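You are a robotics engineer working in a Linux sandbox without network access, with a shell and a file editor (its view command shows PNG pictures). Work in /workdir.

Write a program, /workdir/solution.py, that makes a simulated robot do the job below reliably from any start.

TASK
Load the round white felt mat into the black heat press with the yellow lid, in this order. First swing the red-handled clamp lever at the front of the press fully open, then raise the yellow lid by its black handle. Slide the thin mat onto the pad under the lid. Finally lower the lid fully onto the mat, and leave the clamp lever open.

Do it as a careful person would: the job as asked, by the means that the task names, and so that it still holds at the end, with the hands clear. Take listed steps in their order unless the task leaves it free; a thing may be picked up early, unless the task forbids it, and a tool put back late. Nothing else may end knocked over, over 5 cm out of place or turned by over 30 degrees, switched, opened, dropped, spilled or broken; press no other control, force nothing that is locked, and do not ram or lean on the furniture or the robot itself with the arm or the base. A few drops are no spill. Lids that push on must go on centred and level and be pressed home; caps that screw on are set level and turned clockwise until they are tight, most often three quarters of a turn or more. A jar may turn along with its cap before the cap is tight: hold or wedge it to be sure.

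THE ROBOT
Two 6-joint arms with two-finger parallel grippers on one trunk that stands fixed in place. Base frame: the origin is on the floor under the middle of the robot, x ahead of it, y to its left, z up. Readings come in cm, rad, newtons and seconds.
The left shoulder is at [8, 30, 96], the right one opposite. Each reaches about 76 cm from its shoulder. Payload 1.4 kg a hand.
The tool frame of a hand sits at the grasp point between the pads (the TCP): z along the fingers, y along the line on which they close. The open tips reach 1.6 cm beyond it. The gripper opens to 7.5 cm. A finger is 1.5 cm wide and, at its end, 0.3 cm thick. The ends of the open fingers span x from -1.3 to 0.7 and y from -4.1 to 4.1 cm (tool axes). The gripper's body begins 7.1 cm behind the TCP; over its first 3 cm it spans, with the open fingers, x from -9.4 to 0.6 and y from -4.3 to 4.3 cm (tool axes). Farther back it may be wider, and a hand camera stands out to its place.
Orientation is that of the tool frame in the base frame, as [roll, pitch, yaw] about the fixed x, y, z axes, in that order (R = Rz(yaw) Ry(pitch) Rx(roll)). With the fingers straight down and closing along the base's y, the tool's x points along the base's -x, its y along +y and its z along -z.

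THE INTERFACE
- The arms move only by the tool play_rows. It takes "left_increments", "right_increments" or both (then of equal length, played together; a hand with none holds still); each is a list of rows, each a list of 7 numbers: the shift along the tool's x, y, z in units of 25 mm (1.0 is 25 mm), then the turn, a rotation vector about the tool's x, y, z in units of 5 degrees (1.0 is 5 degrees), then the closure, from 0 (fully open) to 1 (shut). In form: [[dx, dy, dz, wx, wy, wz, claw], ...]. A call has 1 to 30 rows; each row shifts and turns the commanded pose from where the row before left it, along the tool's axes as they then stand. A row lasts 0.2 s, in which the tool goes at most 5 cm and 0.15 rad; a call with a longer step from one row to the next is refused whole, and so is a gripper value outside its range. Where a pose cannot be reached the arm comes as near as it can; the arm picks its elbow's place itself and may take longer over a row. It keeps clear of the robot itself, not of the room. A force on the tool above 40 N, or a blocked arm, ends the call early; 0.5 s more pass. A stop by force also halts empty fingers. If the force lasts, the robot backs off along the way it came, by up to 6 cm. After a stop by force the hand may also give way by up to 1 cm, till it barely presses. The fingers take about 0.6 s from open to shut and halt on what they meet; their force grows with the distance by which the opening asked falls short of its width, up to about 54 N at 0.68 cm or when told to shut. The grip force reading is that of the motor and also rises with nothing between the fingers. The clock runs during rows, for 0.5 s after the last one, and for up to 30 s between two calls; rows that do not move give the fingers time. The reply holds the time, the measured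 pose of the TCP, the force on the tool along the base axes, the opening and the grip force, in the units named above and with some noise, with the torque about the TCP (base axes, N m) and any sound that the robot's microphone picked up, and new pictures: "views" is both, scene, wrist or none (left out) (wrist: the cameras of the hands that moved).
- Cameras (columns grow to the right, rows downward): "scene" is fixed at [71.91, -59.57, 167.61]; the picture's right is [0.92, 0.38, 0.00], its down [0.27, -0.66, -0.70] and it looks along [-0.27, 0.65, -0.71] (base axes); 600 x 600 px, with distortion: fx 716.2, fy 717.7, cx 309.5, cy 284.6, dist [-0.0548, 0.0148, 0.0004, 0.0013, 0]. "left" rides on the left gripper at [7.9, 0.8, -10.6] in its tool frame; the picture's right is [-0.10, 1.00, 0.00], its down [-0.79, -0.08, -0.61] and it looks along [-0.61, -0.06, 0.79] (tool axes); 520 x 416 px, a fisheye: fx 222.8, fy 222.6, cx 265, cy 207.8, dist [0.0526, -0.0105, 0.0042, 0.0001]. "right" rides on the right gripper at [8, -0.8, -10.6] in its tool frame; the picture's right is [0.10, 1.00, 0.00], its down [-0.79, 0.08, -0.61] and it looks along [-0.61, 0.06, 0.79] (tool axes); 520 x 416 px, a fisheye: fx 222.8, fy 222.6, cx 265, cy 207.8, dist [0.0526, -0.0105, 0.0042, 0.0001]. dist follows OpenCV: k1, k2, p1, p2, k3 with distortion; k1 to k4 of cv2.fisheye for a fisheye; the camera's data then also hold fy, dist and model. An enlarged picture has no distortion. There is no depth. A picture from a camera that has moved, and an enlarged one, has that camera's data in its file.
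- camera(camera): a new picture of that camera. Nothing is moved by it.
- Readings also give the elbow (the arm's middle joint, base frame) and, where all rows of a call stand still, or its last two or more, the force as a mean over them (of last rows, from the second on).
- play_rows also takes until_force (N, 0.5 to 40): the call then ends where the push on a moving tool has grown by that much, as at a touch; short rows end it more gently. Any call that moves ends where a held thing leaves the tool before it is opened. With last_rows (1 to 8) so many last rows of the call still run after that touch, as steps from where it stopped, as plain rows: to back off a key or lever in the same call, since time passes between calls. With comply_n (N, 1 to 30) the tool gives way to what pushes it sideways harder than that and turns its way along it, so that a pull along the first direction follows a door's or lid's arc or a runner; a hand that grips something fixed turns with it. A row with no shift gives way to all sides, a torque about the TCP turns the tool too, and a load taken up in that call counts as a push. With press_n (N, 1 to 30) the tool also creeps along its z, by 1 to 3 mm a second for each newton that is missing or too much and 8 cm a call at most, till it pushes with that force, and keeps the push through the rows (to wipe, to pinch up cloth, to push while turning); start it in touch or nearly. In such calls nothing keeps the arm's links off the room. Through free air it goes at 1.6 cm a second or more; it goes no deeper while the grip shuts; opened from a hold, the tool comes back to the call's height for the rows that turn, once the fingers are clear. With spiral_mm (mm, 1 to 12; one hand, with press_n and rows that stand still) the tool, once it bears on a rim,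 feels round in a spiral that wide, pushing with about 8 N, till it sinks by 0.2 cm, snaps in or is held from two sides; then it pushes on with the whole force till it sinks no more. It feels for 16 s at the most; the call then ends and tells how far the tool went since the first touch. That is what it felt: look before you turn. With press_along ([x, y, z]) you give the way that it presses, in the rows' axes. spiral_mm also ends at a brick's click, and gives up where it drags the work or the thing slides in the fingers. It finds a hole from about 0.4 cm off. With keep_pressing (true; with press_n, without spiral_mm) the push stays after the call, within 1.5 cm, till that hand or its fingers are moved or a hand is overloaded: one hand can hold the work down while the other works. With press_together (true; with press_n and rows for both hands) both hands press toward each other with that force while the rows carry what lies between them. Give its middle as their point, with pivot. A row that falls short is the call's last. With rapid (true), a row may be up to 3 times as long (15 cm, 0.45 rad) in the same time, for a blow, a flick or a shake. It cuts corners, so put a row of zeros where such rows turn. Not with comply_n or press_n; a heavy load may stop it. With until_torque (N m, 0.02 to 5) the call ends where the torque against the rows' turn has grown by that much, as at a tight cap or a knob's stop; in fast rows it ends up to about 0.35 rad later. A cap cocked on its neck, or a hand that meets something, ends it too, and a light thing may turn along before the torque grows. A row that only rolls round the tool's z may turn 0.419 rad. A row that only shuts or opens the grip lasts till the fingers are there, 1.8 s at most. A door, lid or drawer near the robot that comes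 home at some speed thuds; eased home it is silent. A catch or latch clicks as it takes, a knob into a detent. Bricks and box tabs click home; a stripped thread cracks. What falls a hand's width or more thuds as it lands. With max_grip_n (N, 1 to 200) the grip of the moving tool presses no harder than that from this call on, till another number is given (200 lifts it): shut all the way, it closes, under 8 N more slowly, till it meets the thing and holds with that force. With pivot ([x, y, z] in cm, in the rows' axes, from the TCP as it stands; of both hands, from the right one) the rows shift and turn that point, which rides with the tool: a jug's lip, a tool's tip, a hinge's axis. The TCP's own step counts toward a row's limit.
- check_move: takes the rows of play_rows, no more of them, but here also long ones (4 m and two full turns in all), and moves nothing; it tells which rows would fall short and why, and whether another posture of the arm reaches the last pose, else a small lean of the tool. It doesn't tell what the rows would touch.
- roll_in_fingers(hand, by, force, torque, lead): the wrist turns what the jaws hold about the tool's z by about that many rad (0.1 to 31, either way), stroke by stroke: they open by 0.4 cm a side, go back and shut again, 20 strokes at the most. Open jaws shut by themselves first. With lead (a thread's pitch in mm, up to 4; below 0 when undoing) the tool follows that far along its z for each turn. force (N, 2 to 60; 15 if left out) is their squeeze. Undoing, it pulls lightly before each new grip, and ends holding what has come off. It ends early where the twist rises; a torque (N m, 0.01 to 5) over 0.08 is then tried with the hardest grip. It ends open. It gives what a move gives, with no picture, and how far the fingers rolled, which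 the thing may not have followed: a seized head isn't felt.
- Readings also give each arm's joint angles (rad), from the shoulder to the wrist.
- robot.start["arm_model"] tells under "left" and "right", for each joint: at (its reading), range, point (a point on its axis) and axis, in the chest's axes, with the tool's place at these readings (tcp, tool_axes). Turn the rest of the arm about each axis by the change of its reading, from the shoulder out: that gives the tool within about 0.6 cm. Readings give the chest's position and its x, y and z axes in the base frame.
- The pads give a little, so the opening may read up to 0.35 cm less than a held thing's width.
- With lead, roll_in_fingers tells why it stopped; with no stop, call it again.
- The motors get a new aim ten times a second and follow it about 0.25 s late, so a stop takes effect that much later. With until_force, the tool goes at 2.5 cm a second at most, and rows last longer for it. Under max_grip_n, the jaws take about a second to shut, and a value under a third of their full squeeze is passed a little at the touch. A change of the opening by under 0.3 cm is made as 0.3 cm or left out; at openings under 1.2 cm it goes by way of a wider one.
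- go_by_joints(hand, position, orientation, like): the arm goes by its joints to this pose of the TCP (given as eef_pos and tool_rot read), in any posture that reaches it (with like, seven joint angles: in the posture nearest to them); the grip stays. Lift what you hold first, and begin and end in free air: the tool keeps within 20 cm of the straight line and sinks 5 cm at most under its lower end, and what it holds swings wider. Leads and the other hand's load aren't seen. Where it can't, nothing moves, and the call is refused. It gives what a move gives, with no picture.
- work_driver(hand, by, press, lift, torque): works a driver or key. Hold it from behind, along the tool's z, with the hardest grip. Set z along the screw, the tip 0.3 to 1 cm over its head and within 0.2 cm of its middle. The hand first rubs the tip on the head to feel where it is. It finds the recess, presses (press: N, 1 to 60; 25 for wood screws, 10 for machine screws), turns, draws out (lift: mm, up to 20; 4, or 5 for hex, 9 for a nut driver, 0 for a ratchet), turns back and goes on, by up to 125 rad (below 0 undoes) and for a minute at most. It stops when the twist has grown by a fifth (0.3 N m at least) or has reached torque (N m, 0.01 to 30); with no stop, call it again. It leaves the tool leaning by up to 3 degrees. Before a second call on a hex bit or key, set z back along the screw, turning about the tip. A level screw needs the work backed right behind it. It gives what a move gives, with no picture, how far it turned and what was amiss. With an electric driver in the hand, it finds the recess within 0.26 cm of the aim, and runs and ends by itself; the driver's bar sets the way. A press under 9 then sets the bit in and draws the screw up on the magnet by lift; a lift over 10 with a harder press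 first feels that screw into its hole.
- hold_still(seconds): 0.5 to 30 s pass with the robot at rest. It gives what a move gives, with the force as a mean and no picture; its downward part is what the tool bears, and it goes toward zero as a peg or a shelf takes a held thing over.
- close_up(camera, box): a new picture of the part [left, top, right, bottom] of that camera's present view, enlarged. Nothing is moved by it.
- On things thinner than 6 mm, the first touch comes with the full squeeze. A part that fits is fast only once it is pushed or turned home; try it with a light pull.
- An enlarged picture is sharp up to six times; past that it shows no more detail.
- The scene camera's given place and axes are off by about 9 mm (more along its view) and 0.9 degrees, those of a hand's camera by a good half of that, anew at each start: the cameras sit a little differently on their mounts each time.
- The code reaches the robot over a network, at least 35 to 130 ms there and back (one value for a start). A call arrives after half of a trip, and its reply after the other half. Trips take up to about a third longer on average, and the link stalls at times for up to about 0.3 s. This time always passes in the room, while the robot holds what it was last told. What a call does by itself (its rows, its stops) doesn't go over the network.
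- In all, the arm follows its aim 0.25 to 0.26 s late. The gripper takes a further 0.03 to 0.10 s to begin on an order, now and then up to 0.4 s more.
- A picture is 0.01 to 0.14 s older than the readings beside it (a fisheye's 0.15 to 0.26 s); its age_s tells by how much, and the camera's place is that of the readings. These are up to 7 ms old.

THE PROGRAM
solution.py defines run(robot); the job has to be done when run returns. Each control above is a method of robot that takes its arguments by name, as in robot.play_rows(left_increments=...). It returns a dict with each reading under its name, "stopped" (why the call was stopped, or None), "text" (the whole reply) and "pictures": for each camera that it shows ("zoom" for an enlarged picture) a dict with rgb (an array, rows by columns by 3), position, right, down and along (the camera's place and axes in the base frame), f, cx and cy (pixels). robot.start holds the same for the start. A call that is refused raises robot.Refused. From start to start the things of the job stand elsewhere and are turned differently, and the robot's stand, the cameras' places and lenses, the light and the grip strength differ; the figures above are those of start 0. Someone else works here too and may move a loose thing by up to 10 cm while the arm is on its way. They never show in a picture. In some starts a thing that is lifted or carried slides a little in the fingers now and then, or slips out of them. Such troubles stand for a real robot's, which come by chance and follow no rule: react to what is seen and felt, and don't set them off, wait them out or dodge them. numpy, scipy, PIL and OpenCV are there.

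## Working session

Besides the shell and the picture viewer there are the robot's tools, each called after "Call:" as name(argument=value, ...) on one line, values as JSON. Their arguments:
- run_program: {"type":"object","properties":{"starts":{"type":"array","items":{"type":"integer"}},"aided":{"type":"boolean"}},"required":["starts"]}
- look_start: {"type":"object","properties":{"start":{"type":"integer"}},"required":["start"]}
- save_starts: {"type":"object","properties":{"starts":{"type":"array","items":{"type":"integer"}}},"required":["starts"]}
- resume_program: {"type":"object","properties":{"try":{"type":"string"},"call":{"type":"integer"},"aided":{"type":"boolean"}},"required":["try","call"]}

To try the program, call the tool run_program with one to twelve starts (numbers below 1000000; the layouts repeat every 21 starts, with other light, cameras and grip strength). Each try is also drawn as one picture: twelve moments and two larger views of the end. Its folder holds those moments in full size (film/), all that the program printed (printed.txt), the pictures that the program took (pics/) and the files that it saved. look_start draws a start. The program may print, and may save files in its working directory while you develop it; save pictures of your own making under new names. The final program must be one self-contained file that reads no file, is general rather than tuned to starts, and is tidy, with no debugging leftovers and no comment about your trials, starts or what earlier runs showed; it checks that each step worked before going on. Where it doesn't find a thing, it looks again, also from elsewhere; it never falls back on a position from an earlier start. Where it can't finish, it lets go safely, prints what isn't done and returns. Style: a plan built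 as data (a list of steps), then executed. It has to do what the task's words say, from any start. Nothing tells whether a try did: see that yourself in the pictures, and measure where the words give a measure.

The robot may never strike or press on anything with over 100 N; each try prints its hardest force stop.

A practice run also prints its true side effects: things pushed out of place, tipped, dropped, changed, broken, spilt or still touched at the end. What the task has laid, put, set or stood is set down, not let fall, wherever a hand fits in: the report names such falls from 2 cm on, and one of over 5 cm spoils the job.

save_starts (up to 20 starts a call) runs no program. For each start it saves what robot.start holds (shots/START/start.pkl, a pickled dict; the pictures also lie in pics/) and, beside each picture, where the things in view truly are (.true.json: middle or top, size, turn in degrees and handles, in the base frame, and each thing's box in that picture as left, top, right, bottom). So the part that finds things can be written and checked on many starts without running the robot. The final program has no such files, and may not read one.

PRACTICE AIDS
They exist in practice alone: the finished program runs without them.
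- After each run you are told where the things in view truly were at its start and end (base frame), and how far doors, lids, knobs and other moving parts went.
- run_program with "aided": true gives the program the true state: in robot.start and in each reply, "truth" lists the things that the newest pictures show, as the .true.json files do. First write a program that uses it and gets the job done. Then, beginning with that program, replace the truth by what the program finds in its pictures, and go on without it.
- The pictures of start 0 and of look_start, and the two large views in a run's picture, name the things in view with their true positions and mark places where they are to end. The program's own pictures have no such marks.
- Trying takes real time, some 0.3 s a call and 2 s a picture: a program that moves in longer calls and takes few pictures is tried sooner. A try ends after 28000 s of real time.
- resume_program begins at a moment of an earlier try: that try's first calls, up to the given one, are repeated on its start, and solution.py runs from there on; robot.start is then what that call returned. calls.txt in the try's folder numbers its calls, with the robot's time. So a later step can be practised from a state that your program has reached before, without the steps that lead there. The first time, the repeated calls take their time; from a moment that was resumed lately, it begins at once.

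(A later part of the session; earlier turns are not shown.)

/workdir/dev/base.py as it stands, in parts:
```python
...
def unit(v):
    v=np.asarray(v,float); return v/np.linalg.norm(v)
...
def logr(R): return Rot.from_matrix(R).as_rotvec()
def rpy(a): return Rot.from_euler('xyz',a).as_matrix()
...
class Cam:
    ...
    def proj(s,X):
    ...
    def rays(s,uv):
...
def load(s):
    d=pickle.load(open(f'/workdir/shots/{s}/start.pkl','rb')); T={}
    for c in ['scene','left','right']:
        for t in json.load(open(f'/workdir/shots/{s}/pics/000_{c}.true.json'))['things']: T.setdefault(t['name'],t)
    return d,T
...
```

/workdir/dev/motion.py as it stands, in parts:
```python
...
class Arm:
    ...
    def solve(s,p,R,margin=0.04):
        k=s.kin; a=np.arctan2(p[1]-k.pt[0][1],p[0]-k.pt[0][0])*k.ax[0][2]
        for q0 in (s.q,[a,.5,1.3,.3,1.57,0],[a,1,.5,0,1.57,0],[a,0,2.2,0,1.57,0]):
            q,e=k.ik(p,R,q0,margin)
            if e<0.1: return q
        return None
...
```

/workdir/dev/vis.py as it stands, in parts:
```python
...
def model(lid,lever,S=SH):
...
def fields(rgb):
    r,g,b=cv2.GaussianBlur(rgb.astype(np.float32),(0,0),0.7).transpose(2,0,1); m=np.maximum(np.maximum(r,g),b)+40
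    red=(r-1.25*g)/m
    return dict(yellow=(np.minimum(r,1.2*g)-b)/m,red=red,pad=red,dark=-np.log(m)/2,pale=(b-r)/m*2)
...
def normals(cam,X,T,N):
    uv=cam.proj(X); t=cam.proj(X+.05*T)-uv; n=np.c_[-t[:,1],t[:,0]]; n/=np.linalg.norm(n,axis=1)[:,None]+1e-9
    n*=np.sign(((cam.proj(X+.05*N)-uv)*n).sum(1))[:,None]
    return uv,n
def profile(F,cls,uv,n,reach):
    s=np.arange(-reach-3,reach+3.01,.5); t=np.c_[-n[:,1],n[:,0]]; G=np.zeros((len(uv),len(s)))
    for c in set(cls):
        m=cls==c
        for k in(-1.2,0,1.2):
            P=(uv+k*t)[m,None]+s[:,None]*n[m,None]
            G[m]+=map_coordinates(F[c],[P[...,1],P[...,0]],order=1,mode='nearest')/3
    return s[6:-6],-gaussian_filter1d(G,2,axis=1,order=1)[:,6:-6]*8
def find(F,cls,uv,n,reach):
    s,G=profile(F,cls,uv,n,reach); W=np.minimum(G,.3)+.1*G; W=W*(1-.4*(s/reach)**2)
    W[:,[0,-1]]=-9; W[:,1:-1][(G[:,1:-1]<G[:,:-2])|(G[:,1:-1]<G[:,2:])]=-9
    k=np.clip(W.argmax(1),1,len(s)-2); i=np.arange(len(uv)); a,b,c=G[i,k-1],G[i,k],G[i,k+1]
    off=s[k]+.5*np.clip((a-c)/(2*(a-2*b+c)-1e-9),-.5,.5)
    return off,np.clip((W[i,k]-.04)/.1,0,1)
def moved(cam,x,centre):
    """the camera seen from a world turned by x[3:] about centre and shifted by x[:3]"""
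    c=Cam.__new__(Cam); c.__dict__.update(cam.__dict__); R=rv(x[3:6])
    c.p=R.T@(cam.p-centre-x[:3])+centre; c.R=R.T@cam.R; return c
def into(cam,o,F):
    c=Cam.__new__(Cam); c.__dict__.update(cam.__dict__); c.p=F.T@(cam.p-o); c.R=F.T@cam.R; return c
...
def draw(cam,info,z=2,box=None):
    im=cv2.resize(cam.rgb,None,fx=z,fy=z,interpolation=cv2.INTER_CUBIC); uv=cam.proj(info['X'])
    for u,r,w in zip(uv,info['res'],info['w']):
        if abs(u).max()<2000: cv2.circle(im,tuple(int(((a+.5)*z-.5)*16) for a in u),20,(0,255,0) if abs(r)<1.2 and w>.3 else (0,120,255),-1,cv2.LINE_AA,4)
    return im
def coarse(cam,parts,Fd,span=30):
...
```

View /workdir/m.png

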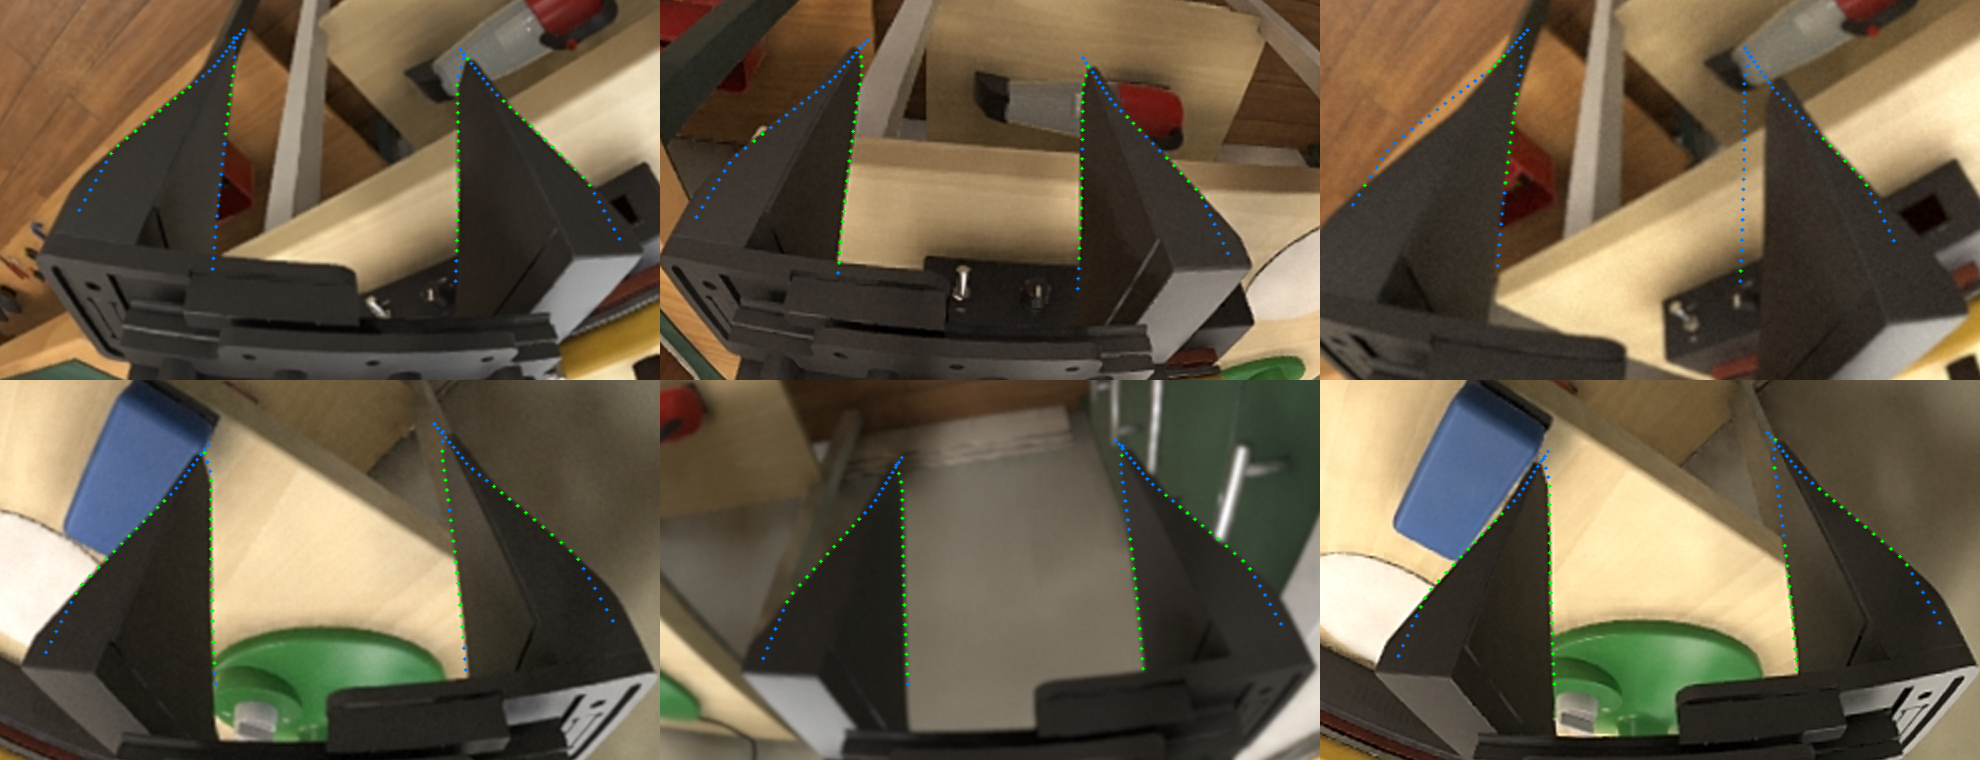

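```bash
cd /workdir/dev; cat > v8.py <<'E'
from vis import *
from PIL import Image
from scipy.optimize import least_squares
np.set_printoptions(precision=2,suppress=True,linewidth=200)
items=pickle.load(open('items.pkl','rb')); e=items[1]; cam=into(Cam(e['pic']),e['p'],e['R'])
px=lambda L:(np.array(L)+.5)/4-.5+[120,170]
def outline(V,gap):
    X,T,N=[],[],[]
    for s in(-1,1):
        L=(V+[0,gap/2,0])*[1,s,1]
        for i,j,n in((0,1,1),(1,2,1),(2,3,1),(4,5,-1),(5,6,-1)):
            a,b=L[i],L[j]; m=(10,14,6,0,5,22)[i]; t=(np.arange(m)+.5)/m; X.append(a+t[:,None]*(b-a)); T.append(np.tile(unit(b-a),(m,1))); N.append(np.tile([0,s*n,0],(m,1)))
    return map(np.vstack,(X,T,N))
def mount(c,V,gap):
    X,T,N=outline(V,gap); Fd=fields(c.rgb); cls=np.full(len(X),'dark',object); c0=c; best=(-1,)
    g=np.arange(-1.2,1.21,.08); S=np.array(np.meshgrid(g,g,g)).reshape(3,-1).T; S=S[np.linalg.norm(S,axis=1)<1.6]
    uv,n=normals(c,X,T,N); s,G=profile(Fd,cls,uv,n,40); G=np.clip(G,-.02,.15)
    J=np.array([((moved(c,d,c.p).proj(X)-uv)*n).sum(1)/d.sum() for d in np.diag([.01]*3+[.001]*3)]).T
    D=S@J[:,:3].T/(1+(S@(X-c.p).T)/((X-c.p)**2).sum(1))
    k=np.clip(np.round((D+40)*2).astype(int),0,len(s)-1); x=np.r_[S[G[np.arange(len(X)),k].sum(1).argmax()],0,0,0]
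    prior=np.array([.4]*3+[.006]*3)
    for reach in(5,3,2):
        c=moved(c0,x,c0.p); uv,n=normals(c,X,T,N); off,w=find(Fd,cls,uv,n,reach); dx=np.zeros(6)
        for sc in(2,1,.7):
            ww=w/(1+((off-J@dx)/sc)**2)**2/.5; dx=np.linalg.solve(J.T@(J*ww[:,None])+np.diag(prior**-2),J.T@(ww*off)-x/prior**2)
        x=x+dx
    res=off-J@dx; return moved(c0,x,c0.p),x,dict(res=res,w=w,X=X,n=n,J=J,good=((abs(res)<1)&(w>.3)).mean())
if __name__=='__main__':
    tips=px([(379,43),(818,85)]); r=least_squares(lambda x:(moved(cam,np.r_[x,0,0,0],cam.p).proj([[.3,-3.85,1.6],[.3,3.85,1.6]])-tips).ravel(),[0,0,0]); c=moved(cam,np.r_[r.x,0,0,0],cam.p); print(r.x,r.fun)
    def back(uv,ax,val):
        r=c.rays(px(uv)); return c.p+r*((val-c.p[ax])/r[:,ax])[:,None]
    print(back([(218,425)],1,-3.75),back([(975,435)],1,3.75))
    o=back([(375,43),(308,133),(115,305),(46,440)],0,np.array([.3,.6,.8,.8])); i=back([(812,88),(797,140),(788,545)],1,3.75)
    V=np.vstack([o*[1,-1,1],i])-[0,3.75,0]; print(V); V0=V.copy()
    C=[]
    for s in range(40):
        d,T=load(s)
        for h in('right','left'): C.append((into(Cam(d['pictures'][h]),np.array(d[h+'_eef_pos']),rpy(d[h+'_tool_rot'])),7.5,1))
    C+=[(into(Cam(e['pic']),e['p'],e['R']),e['gap'],0.1) for e in items if e['gap']>2.9]
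    free=[k for k in range(21) if k not in(13,16,19)]
    for it in range(8):
        H=np.eye(18)*20; g=-20*(V-V0).ravel()[free]; R=[mount(c,V,gap) for c,gap,_ in C]
        for (c,x,f),(_,gap,pw) in zip(R,C):
            A=np.array([((c.proj(next(outline(V+1e-4*np.eye(21)[k].reshape(7,3),gap)))-c.proj(f['X']))*f['n']).sum(1)/1e-4 for k in free]).T
            w=f['w']/(1+(f['res']/1.5)**2)**2; J=f['J']; Pi=np.diag(np.array([.35]*3+[.006]*3)**-2)*pw
            M=np.linalg.inv(J.T@(J*w[:,None])+Pi); B=J.T@(A*w[:,None]); b=J.T@(w*f['res'])-Pi@x
            H+=A.T@(A*w[:,None])-B.T@M@B; g+=A.T@(w*f['res'])-B.T@M@b
        V.ravel()[free]+=np.clip(np.linalg.solve(H,g),-.3,.3); xs=np.array([r[1] for r in R])[:80]; print(np.mean([r[2]['good'] for r in R]).round(2),np.min([r[2]['good'] for r in R]).round(2),xs[::2,:3].mean(0),xs[1::2,:3].mean(0),xs.std(0)[:3])
    print(V.round(2).tolist())
    for i,e in enumerate(items):
        if e['gap']>2.5 and i%2==0:
            c,x,f=mount(into(Cam(e['pic']),e['p'],e['R']),V,e['gap']); print(i,e['run'],e['gap'],c.p,np.degrees(x[3:]),round(f['good'],2))
    tiles=[draw(R[i][0],R[i][2],2)[300:680,200:860] for i in(0,4,10,1,5,11)]
    Image.fromarray(np.vstack([np.hstack(tiles[:3]),np.hstack(tiles[3:])])).save('/workdir/m.png')
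E
python3 v8.py
```

```text
[-0.5   0.32  1.01] [-0.04  0.62  0.06 -0.64]
[[ 1.62 -3.75 -7.06]] [[ 1.06  3.75 -6.36]]
[[ 0.3   0.18  1.67]
 [ 0.6   0.57 -1.39]
 [ 0.8   1.99 -5.12]
 [ 0.8   2.07 -7.02]
 [ 0.2   0.    1.56]
 [-0.95  0.    1.54]
 [-5.33  0.   -4.24]]
0.69 0.35 [ 0.2   0.03 -0.21] [ 0.28  0.07 -0.53] [0.46 0.28 0.53]
0.75 0.56 [0.04 0.   0.  ] [ 0.1   0.05 -0.28] [0.47 0.28 0.53]
0.78 0.61 [0.01 0.03 0.13] [ 0.06  0.03 -0.13] [0.47 0.28 0.54]
0.78 0.61 [0.02 0.03 0.13] [ 0.06  0.02 -0.12] [0.47 0.28 0.54]
0.78 0.61 [0.02 0.03 0.13] [ 0.06  0.02 -0.12] [0.47 0.28 0.54]
0.78 0.61 [0.02 0.03 0.13] [ 0.06  0.02 -0.12] [0.47 0.28 0.54]
0.78 0.61 [0.02 0.03 0.13] [ 0.06  0.02 -0.12] [0.47 0.28 0.54]
0.78 0.61 [0.02 0.03 0.13] [ 0.06  0.03 -0.12] [0.47 0.28 0.54]
[[0.65, 0.16, 1.68], [0.77, 0.63, -1.47], [1.0, 2.0, -5.44], [1.11, 1.92, -6.98], [0.2, 0.0, 1.53], [-0.84, 0.0, 1.23], [-4.74, 0.0, -4.64]]
0 004_start1 7.51 [  8.62  -1.05 -11.66] [-0.65 -0.2   0.29] 0.8
2 004_start1 7.51 [  8.63  -1.06 -11.65] [-0.49 -0.16  0.29] 0.7
4 004_start1 5.29 [  8.41  -1.02 -11.42] [-0.31 -0.51  0.06] 0.7
6 005_start1 5.96 [  8.51  -1.04 -11.57] [-0.56 -0.55  0.11] 0.64
8 006_start1 5.99 [  8.45  -1.07 -11.56] [-0.29 -0.67  0.34] 0.71
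10 006_start1 6.1 [  8.51  -1.07 -11.53] [-0.24 -0.34  0.29] 0.75
12 008_start9 7.5 [  7.99  -1.21 -11.16] [-0.21  0.12  0.07] 0.83
14 008_start9 5.21 [  7.77  -1.16 -10.99] [-0.2  -0.38 -0.09] 0.62
16 008_start9 6.02 [  7.85  -1.18 -11.11] [-0.25 -0.38  0.03] 0.82
18 013_start8 5.29 [  8.    -0.69 -10.62] [-0.08 -0.45  0.22] 0.84
28 016_start9 3.05 [  7.59  -1.13 -10.89] [-0.38 -0.72  0.04] 0.78
30 016_start9 3.36 [  7.62  -1.12 -10.88] [-0.43 -0.83 -0.05] 0.87
32 018_start9 5.15 [  7.86  -1.2  -11.11] [-0.23 -0.19  0.14] 0.82
40 022_start9 5.21 [  7.79  -1.18 -10.99] [-0.09 -0.25  0.08] 0.64
```

View /workdir/m.png

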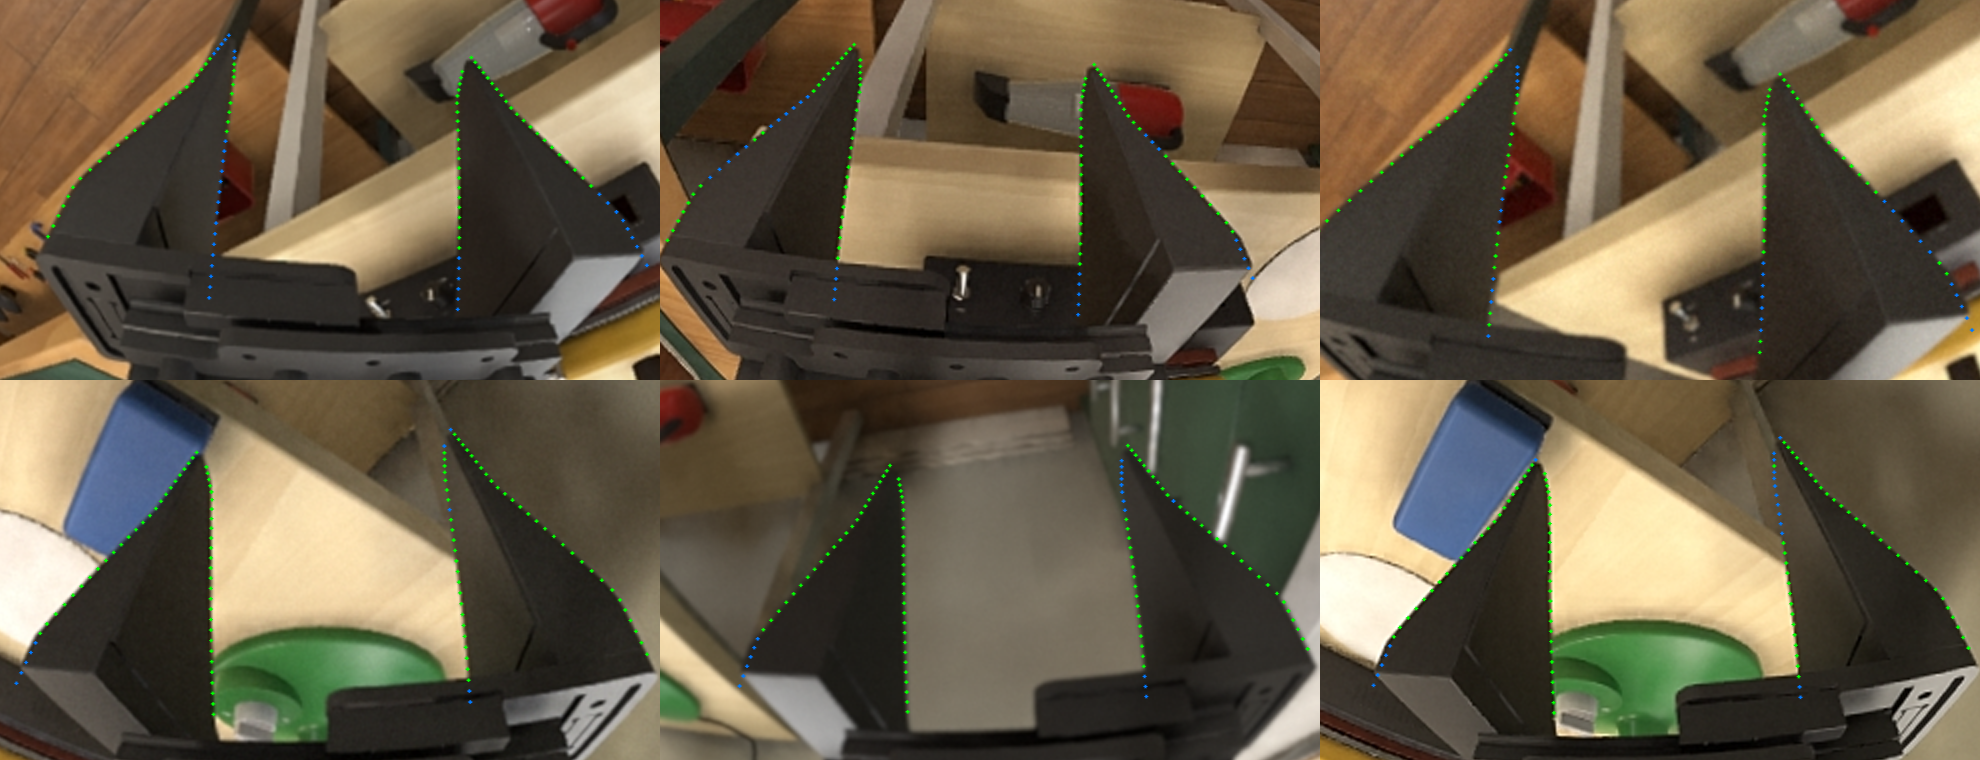

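```bash
cd /workdir/dev; cat > v9.py <<'E'
from v8 import *
V=np.array([[0.65, 0.16, 1.68], [0.77, 0.63, -1.47], [1.0, 2.0, -5.44], [1.11, 1.92, -6.98], [0.2, 0.0, 1.53], [-0.84, 0.0, 1.23], [-4.74, 0.0, -4.64]])
M={}
for s in(1,8,9):
    d,T=load(s); h='right'; M[s]=mount(into(Cam(d['pictures'][h]),np.array(d[h+'_eef_pos']),rpy(d[h+'_tool_rot'])),V,7.5)[0]; print(s,M[s].p)
for i,e in enumerate(items):
    if i in(2,3,7,10,19,20,21,33,34,35,37,41): continue
    m=M[int(e['run'].split('start')[1])]
    T=e['truth']; cam=into(Cam(e['pic']),e['o'],e['F']); parts=model(T['heat press lid']['now'],T['heat press clamp lever']['now']); Fd=fields(cam.rgb)
    c,info=fit(coarse(cam,parts,Fd),parts,Fd)
    Rt=c.R@m.R.T; pt=c.p-Rt@m.p; p=e['F'].T@(e['p']-e['o']); R=e['F'].T@e['R']
    print(i,e['run'],e['tag'],p.round(0),'good %.2f'%info['good'],'dp',pt-p,'dR',np.degrees(logr(Rt@R.T)).round(1),'tool',np.degrees(logr(R.T@Rt)).round(1))
E
python3 v9.py
```

```text
1 [  8.63  -1.03 -11.66]
8 [  8.15  -0.68 -10.7 ]
9 [  7.94  -1.23 -11.14]
0 004_start1 look [-27.   2.  29.] good 0.76 dp [-0.08  0.39  0.64] dR [-1.  -1.1  0. ] tool [ 0.5 -1.2 -0.7]
1 004_start1 pre [-20.  -0.  24.] good 0.76 dp [-0.13  0.23  0.39] dR [-0.9 -1.2  0.2] tool [ 0.5 -1.2 -0.8]
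4 004_start1 back [-30.  -0.  13.] good 0.71 dp [-0.38  0.2   0.68] dR [-0.9 -1.1  0.7] tool [-0.2 -1.1 -1.2]
5 005_start1 pre [-15.   6.  18.] good 0.80 dp [-0.41  0.39  0.74] dR [-0.8 -0.5  0.8] tool [ 0.7 -0.7 -0.6]
6 005_start1 at [-8.  4. 17.] good 0.67 dp [-0.43  0.32  0.68] dR [-0.9 -0.1  0.5] tool [ 0.5 -0.4 -0.8]
8 006_start1 pre [-15.   5.  18.] good 0.72 dp [-0.61  0.35  0.7 ] dR [-1.2 -1.3  0.4] tool [-1.6  0.3 -0.7]
9 006_start1 at [-7.  3. 17.] good 0.60 dp [-0.25  0.    0.58] dR [-1.  -1.4  0.6] tool [-1.6  0.6 -0.5]
11 007_start1 rel [-8.  3. 17.] good 0.72 dp [-0.25  0.29  0.3 ] dR [-1.2 -1.5  0.2] tool [-1.7 -0.5 -0.5]
12 008_start9 look [-27.   2.  30.] good 0.73 dp [ 0.33 -0.05  0.54] dR [ 3.4 -1.6 -3.4] tool [-0.2 -0.6  5. ]
13 008_start9 pre [-19.  -0.  24.] good 0.69 dp [-0.45 -0.39  0.06] dR [ 4.3 -2.6 -3.3] tool [-1.1 -2.6  5.3]
14 008_start9 back [-29.   0.  14.] good 0.69 dp [-0.16 -0.26  0.16] dR [ 3.9 -2.4 -2.6] tool [-0.2 -2.4  4.7]
15 008_start9 pre [-10.   4.  22.] good 0.82 dp [-0.07 -0.53  0.14] dR [ 3.2 -2.5 -3.8] tool [-1.2  1.3  5.3]
16 008_start9 at [-8.  2. 16.] good 0.77 dp [ 0.07 -0.44  0.23] dR [ 3.  -2.7 -4.3] tool [-1.3  1.   5.6]
17 013_start8 above [-10.  27.  12.] good 0.78 dp [-0.3  -0.1  -0.23] dR [ 1.1  0.6 -1.7] tool [-0.2  0.6  2. ]
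18 013_start8 near [-10.  27.   3.] good 0.65 dp [ 0.3  -0.95 -0.48] dR [ 0.4  0.5 -2.4] tool [0.7 0.5 2.3]
22 013_start8 drag2 [-15.  26.   2.] good 0.72 dp [-0.21 -0.35 -0.26] dR [ 0.8 -0.1 -1.7] tool [ 0.5 -0.1  1.8]
23 013_start8 lift [-20.  27.   6.] good 0.81 dp [-0.22 -0.18 -0.26] dR [ 0.8  0.3 -1.7] tool [0.1 0.3 1.8]
24 014_start8 near [-2. 23.  3.] good 0.61 dp [ 0.56 -0.92 -0.8 ] dR [ 0.6 -0.5 -0. ] tool [-0.5 -0.5  0.4]
25 014_start8 end [-19.  26.   2.] good 0.72 dp [-0.   -0.31 -0.33] dR [ 0.5  0.2 -2.3] tool [0.9 0.2 2.1]
26 014_start8 lift [-19.  26.  10.] good 0.88 dp [-0.28 -0.13 -0.26] dR [ 1.2  0.4 -1.5] tool [-0.1  0.4  1.9]
27 016_start9 over [-3. 25.  7.] good 0.67 dp [-0.31 -0.29  0.33] dR [ 3.4 -0.7 -4.2] tool [-1.7 -0.7  5.1]
28 016_start9 near [-3. 26.  3.] good 0.65 dp [-0.37 -0.48  0.16] dR [ 2.4  0.  -4.1] tool [-0.8  0.   4.7]
29 016_start9 lift [-18.  27.   9.] good 0.81 dp [-0.21  0.01  0.25] dR [ 3.4 -1.2 -4.2] tool [-1.8 -1.1  5.1]
30 016_start9 above [-22.  28.  12.] good 0.87 dp [-0.64 -0.54 -0.38] dR [ 4.1 -3.  -3.9] tool [-1.6 -1.4  6. ]
31 018_start9 pre [-26.  32.   4.] good 0.79 dp [-0.7  -0.48 -0.48] dR [ 3.9 -2.6 -3.8] tool [-1.3 -0.4  5.9]
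32 018_start9 at [-24.  30.   0.] good 0.72 dp [-0.62 -0.59 -0.41] dR [ 4.2 -2.7 -3.2] tool [-1.2 -1.1  5.7]
36 018_start9 up [-20.  29.  10.] good 0.90 dp [-0.64 -0.46 -0.45] dR [ 4.1 -2.8 -3.1] tool [-1.2 -0.9  5.6]
38 018_start9 firm [-17.  30.  12.] good 0.83 dp [-0.65 -0.45 -0.23] dR [ 4.8 -2.8 -3. ] tool [-1.4 -1.5  5.9]
39 022_start9 pre [-10.  12.  15.] good 0.61 dp [ 0.18 -0.35  0.14] dR [ 1.5 -4.6  0.9] tool [-0.9 -1.   4.7]
40 022_start9 at [-8.  7. 14.] good 0.62 dp [ 0.25 -0.03  0.32] dR [ 1.2 -4.6  0.8] tool [-0.7 -1.3  4.6]
42 022_start9 relax [ 1.  7. 30.] good 0.64 dp [ 0.03 -0.56 -0.56] dR [ 2.8 -4.6 -1.5] tool [-1.6  0.3  5.4]
```

```bash
cd /workdir/dev; cat s_pick4.py; cat e7.py; cat e5.py; cat ../runs/018_start9/printed.txt | cut -c1-260; cat ../runs/016_start9/printed.txt | cut -c1-260
```

```text
from coll import *
import itertools,sys
np.set_printoptions(precision=2,suppress=True,linewidth=160)
RM=8.7
def pinch_pos(Rl,c,b,d=2.8):
    """TCP such that the upper tip meets the mat d inside the rim just as the lower face meets the rim"""
    n=Rl[:,1]*np.sign(Rl[2,1]); h=np.array([np.cos(b),np.sin(b),0])
    tip=c-(RM-d)*h+[0,0,0.15]
    rim=c+RM*np.array([[np.cos(t),np.sin(t),0] for t in np.linspace(0,2*np.pi,180)])-[0,0,0.15]
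    loc=(rim-tip)@Rl+[0,0,1.6]
    inside=(loc[:,0]<0.6)&(loc[:,2]<1.6)&(loc[:,0]>-0.8-(1.6-loc[:,2])*0.7)
    if not inside.any(): return None
    g=max(0.3,-((rim-tip)@n)[inside].min())
    return tip-1.6*Rl[:,2]-n*g/2,g
if __name__=='__main__':
  d,T=load(int(sys.argv[1])); o,F=press_frame(T); k=Kin(d,'right')
  res=[]
  for v,az,roll,dr,pitch,b in itertools.product((22,27,32),range(-90,91,15),(90,-90),(-30,-20,-10,0,10,20,30),(5,10,15,20,25,30,35,40),(-20,0,20)):
    Rl=tool(az,pitch,roll+dr); R=F@Rl
    n_=Rl[:,1]*np.sign(Rl[2,1]); tilt=np.degrees(np.arccos(n_[2]))
    if tilt>45 or n_[0]<-0.05 or b*az<0: continue
    c=np.array([-18.0,v,0.15]); s=pinch_pos(Rl,c,np.radians(b),2.5)
    if s is None: continue
    p,g=s
    q=ikall(k,o+F@p,R,0.1)
    if q is None: continue
    gap=g+2.2
    cl,n,al=clear(k,q,gap,o,F,55,skip=('table',))
    H,nf=hand_pts(gap); X=H[:nf,:3]@Rl.T+p; low=(H[:nf,1]*Rl[2,1])<0
    t=scene(X,0)['table']; 
    if t[low].min()<cl: cl,n=t[low].min(),'lowfinger'
    if t[~low].min()<0.6: continue
    res.append((round(cl,1),n,v,az,roll+dr,pitch,round(tilt),b,n_[:2],round(g,1),p,q))
  res.sort(key=lambda r:-r[0])
  for lo in range(5,45,5):
    print('tilt',lo)
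    for r in [r for r in res if lo<=r[6]<lo+5][:5]: print('   ',*r)
RM=8.7
def pinch_pos(Rl,c,b,d=2.8):
    n=Rl[:,1]*np.sign(Rl[2,1]); h=np.array([np.cos(b),np.sin(b),0])
    tip=c-(RM-d)*h+[0,0,0.15]
    rim=c+RM*np.array([[np.cos(t),np.sin(t),0] for t in np.linspace(0,2*np.pi,180)])-[0,0,0.15]
    loc=(rim-tip)@Rl+[0,0,1.6]
    inside=(loc[:,0]<0.6)&(loc[:,2]<1.6)&(loc[:,0]>-0.8-(1.6-loc[:,2])*0.7)
    g=max(0.3,-((rim-tip)@n)[inside].min())
    return tip-1.6*Rl[:,2]-n*g/2,g
def run(robot):
    D=Dev(robot,*FR['D']); D.showmat=True; a=Arm(robot,'right'); st=lambda t,p=():D.state(a,t,p)
    st('s',['scene'])
    c=D.L(D.T['felt slipmat']['centre']); O=(-50,40,-110); Rl=tool(*O)
    p,g=pinch_pos(Rl,c,np.radians(-20),3.3); print(p,g)
    P=D.pose(p-3*Rl[:,2]+[0,0,2],*O); a.go([D.pose(p+[0,0,9],*O),P],claw=1-(g+2.6)/7.5); a.settle(*P); st('pre',['scene','right'])
    P=D.pose(p,*O); a.go([P],step=1); a.settle(*P); st('at',['scene','right'])
    robot.close_up(camera='scene',box=[230,180,410,360])
    a.grip(1,max_grip_n=12); st('shut',['scene','right'])
    robot.close_up(camera='scene',box=[230,180,410,360])
    for i in range(4):
        a.go([(a.cp+D.F@[0.7*(i+1),0,3],a.cR)],step=1); st('up',['scene','right'])
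    a.grip(1,max_grip_n=200); st('firm',['scene','right'])
def chk(robot,a,poses):
    rows=[]; p,R=a.cp,a.cR
    for pn,Rn in poses:
        rows.append([float(x) for x in np.r_[R.T@(pn-p)/2.5,np.degrees(logr(R.T@Rn))/5,0.55]]); p,R=pn,Rn
    try: return robot.check_move(right_increments=rows)
    except robot.Refused as e: return {'text':'REFUSED '+str(e)}
def drag(D,a,goal,az,pitch):
    st=lambda t,p=():D.state(a,t,p)
    m=D.L(D.T['felt slipmat']['centre'])
    P=D.pose([m[0],m[1],7],az,pitch,0); a.swing(*P,claw=0.6); st('over',['right','scene'])
    m=D.L(D.T['felt slipmat']['centre'])
    P=D.pose([m[0],m[1],3.5],az,pitch,0); a.go([P]); a.settle(*P); st('near',['right','scene'])
    m=D.L(D.T['felt slipmat']['centre'])
    p0=D.W([m[0],m[1],1.8]); a.go([a.loaded(p0,P[1],D.F@[0,0,-6])],step=0.7); st('down')
    p0=a.p.copy(); d=D.F@[goal[0]-m[0],goal[1]-m[1],0]
    a.go([a.loaded(p0+d*t,P[1],unit(d)*3+[0,0,-6]) for t in np.linspace(0,1,7)[1:]],step=0.8); st('drag',['scene'])
    a.go([(a.p+[0,0,8],P[1])],step=1); st('lift',['right','scene'])
def run(robot):
    D=Dev(robot,*FR['D']); D.showmat=True; a=Arm(robot,'right'); st=lambda t,p=():D.state(a,t,p)
    a.go([(a.cp+[0,0,8],a.cR)])
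    a.swing(*D.pose([-27,2,30],-15,45,0)); st('look',['scene'])
    a.swing(*D.pose([-15,24,20],0,60,0))
    drag(D,a,[-18.3,27],0,70)
    a.swing(*D.pose([-22,28,12],-60,45,-115),claw=0.55); st('above',['scene','right'])
    for pitch in (45,40,35,30,25,20):
      for u in (-25.2,-26.5,-28):
        r=chk(robot,a,[D.pose([u,28,8],-60,pitch,-115),D.pose([u,28,0.5],-60,pitch,-115)])
        print(pitch,u,r['text'][:300])
    print(r.keys())
s: t=23.6 p=[-22.24  27.91  11.87] cmd=[-22.24  27.91  11.87] dR=[0. 0. 0.] gap=3.36 f=[-1.2 -2.8 -1.1] q=[ 0.72  0.18  2.13  1.01  2.33 -0.15] | lever=-0.0 lid=-0.0 mat=[-17.8  26.6   0.1] tilt=0 size=[17.4, 17.4, 0.3] 
[-24.48  29.69   0.38] 2.50027439353901
pre: t=26.6 p=[-26.01  31.53   4.21] cmd=[-26.25  31.67   3.96] dR=[-1.4  0.1  0.8] gap=5.15 f=[ 0.2 -0.7  0.5] q=[0.99 0.41 2.29 0.78 2.4  0.08] | lever=-0.0 lid=-0.0 mat=[-17.8  26.6   0.1] tilt=0 size=[17.4, 17.4, 0.3] 
at: t=29.0 p=[-24.41  29.62   0.41] cmd=[-24.49  29.62   0.12] dR=[-0.3  0.6  0.8] gap=5.15 f=[0.8 1.4 2. ] q=[ 0.89  0.5   2.37  0.5   2.42 -0.06] | lever=-0.0 lid=-0.0 mat=[-17.8  26.6   0.1] tilt=0 size=[17.4, 17.4, 0.3] 
shut: t=31.8 p=[-24.21  29.31   1.22] cmd=[-24.49  29.62   0.12] dR=[-3.  -0.5  1.6] gap=2.16 f=[-1.   0.7  2.1] q=[ 0.9   0.5   2.36  0.53  2.47 -0.05] | lever=-0.0 lid=-0.0 mat=[-17.5  26.4   0.1] tilt=0 size=[17.4, 17.4, 0.3] 
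up: t=33.4 p=[-23.59  29.09   3.51] cmd=[-23.79  29.62   3.12] dR=[-2.4 -0.7  0.9] gap=1.62 f=[-0.8  0.3 -1.4] q=[ 0.87  0.41  2.35  0.6   2.47 -0.08] | lever=-0.0 lid=-0.0 mat=[-16.8  26.1   1.4] tilt=8 size=[17.4, 17.4, 0.3] 
up: t=34.8 p=[-22.27  29.23   6.5 ] cmd=[-22.39  29.62   6.12] dR=[-2.3 -0.3  0.9] gap=1.09 f=[-0.5  2.5 -1. ] q=[ 0.83  0.33  2.29  0.7   2.47 -0.14] | lever=-0.0 lid=-0.0 mat=[-15.7  26.2   3. ] tilt=19 size=[17.4, 17.4, 0.3] 
up: t=36.3 p=[-20.4   29.09   9.65] cmd=[-20.29  29.62   9.12] dR=[-3.5  0.1  0.8] gap=0.56 f=[-1.8  0.3 -0.4] q=[ 0.78  0.28  2.2   0.8   2.48 -0.22] | lever=-0.0 lid=-0.0 mat=[-14.5  26.2   4.6] tilt=31 size=[17.4, 17.4, 0.3] 
up: t=38.5 p=[-17.35  29.6   12.3 ] cmd=[-17.49  29.62  12.12] dR=[-1.6 -0.   0.6] gap=0.28 f=[-0.9 -0.5 -1.4] q=[ 0.72  0.26  2.08  0.84  2.47 -0.32] | lever=-0.0 lid=-0.0 mat=[-12.2  27.2   6.2] tilt=42 size=[17.4, 17.4, 0.3] 
firm: t=39.9 p=[-17.44  29.64  12.2 ] cmd=[-17.49  29.62  12.12] dR=[-1.2  0.4  0.6] gap=0.22 f=[-0.8 -0.2 -1.9] q=[ 0.72  0.26  2.08  0.84  2.46 -0.32] | lever=-0.0 lid=-0.0 mat=[-12.3  27.3   6.1] tilt=43 size=[17.4, 17.4, 0.3] 
look: t=3.1 p=[-27.21   1.92  30.07] cmd=[-27.   2.  30.] dR=[-0.1  0.5 -0.2] gap=7.5 f=[ 0.2 -3.5  5.2] q=[-1.06 -0.3   1.71  1.13  1.05 -0.63] | lever=-0.0 lid=-0.0 mat=[-2.9 25.8  0.1] tilt=0 size=[17.4, 17.4, 0.3] 
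over: t=7.3 p=[-3.26 25.49  7.26] cmd=[-2.9 25.8  7. ] dR=[ 0.  0. -0.] gap=3.05 f=[-9.3 -1.5 -1. ] q=[0.06 0.5  1.62 0.67 1.59 0.06] | lever=-0.0 lid=-0.0 mat=[-2.9 25.8  0.1] tilt=0 size=[17.4, 17.4, 0.3] 
near: t=9.9 p=[-2.81 25.94  3.41] cmd=[-2.41 25.97  3.33] dR=[0.2 0.2 0.3] gap=3.05 f=[-4.4 -0.3  0.1] q=[0.07 0.57 1.67 0.55 1.59 0.07] | lever=-0.0 lid=-0.0 mat=[-2.9 25.8  0.1] tilt=0 size=[17.4, 17.4, 0.3] 
down: t=11.8 p=[-3.53 25.73  1.83] cmd=[-4.44 25.7   0.  ] dR=[ 0.2 -2.3 -0.2] gap=3.02 f=[2.3 1.2 7. ] q=[0.07 0.59 1.71 0.52 1.59 0.07] | lever=-0.0 lid=-0.0 mat=[-2.9 25.8  0.1] tilt=0 size=[17.4, 17.4, 0.3] 
drag: t=17.9 p=[-18.05  26.74   1.87] cmd=[-21.96  26.65   0.41] dR=[ 0.6 -8.2  0.2] gap=3.05 f=[ 7.2 -1.1  4. ] q=[0.14 0.09 2.44 0.24 1.62 0.13] | lever=-0.0 lid=-0.0 mat=[-16.6  26.7   0.1] tilt=0 size=[17.4, 17.4, 0.3] 
lift: t=20.8 p=[-18.25  26.69   9.4 ] cmd=[-18.05  26.74   9.87] dR=[-0.2  0.8 -0. ] gap=3.05 f=[ 0.2  1.  -2.8] q=[ 0.14 -0.05  2.22  0.64  1.62  0.13] | lever=-0.0 lid=-0.0 mat=[-17.8  26.6   0.1] tilt=0 size=[17.4, 17.4, 0.3] 
above: t=23.6 p=[-22.25  27.9   11.87] cmd=[-22.  28.  12.] dR=[ 0.8 -0.2 -0.7] gap=3.36 f=[-1.  -2.3 -0.2] q=[ 0.72  0.18  2.13  1.01  2.33 -0.15] | lever=-0.0 lid=-0.0 mat=[-17.8  26.6   0.1] tilt=0 size=[17.4, 17.4, 0.3] 
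45 -25.2 every row is in reach
45 -26.5 every row is in reach
45 -28 every row is in reach
40 -25.2 every row is in reach
40 -26.5 every row is in reach
40 -28 every row is in reach
35 -25.2 every row is in reach
35 -26.5 every row is in reach
35 -28 every row is in reach
30 -25.2 every row is in reach
30 -26.5 every row is in reach
30 -28 every row is in reach
25 -25.2 every row is in reach
25 -26.5 every row is in reach
25 -28 right hand would fall short: row 2 (row 2: the arm would meet the robot's body; short by 0.8 cm and 0.0 rad; no clear posture reaches the last pose from here; it does with the tool turned by [-0.14, 0.035, -0.209] rad about the base axes)
20 -25.2 every row is in reach
20 -26.5 every row is in reach
20 -28 right hand would fall short: row 2 (row 2: the arm would meet the robot's body; short by 2.8 cm and 0.0 rad; no clear posture reaches the last pose from here; it does with the tool turned by [-0.14, 0.017, -0.227] rad about the base axes)
dict_keys(['stopped', 'text', 'right hand would fall short', 'truth', 'pictures'])
```

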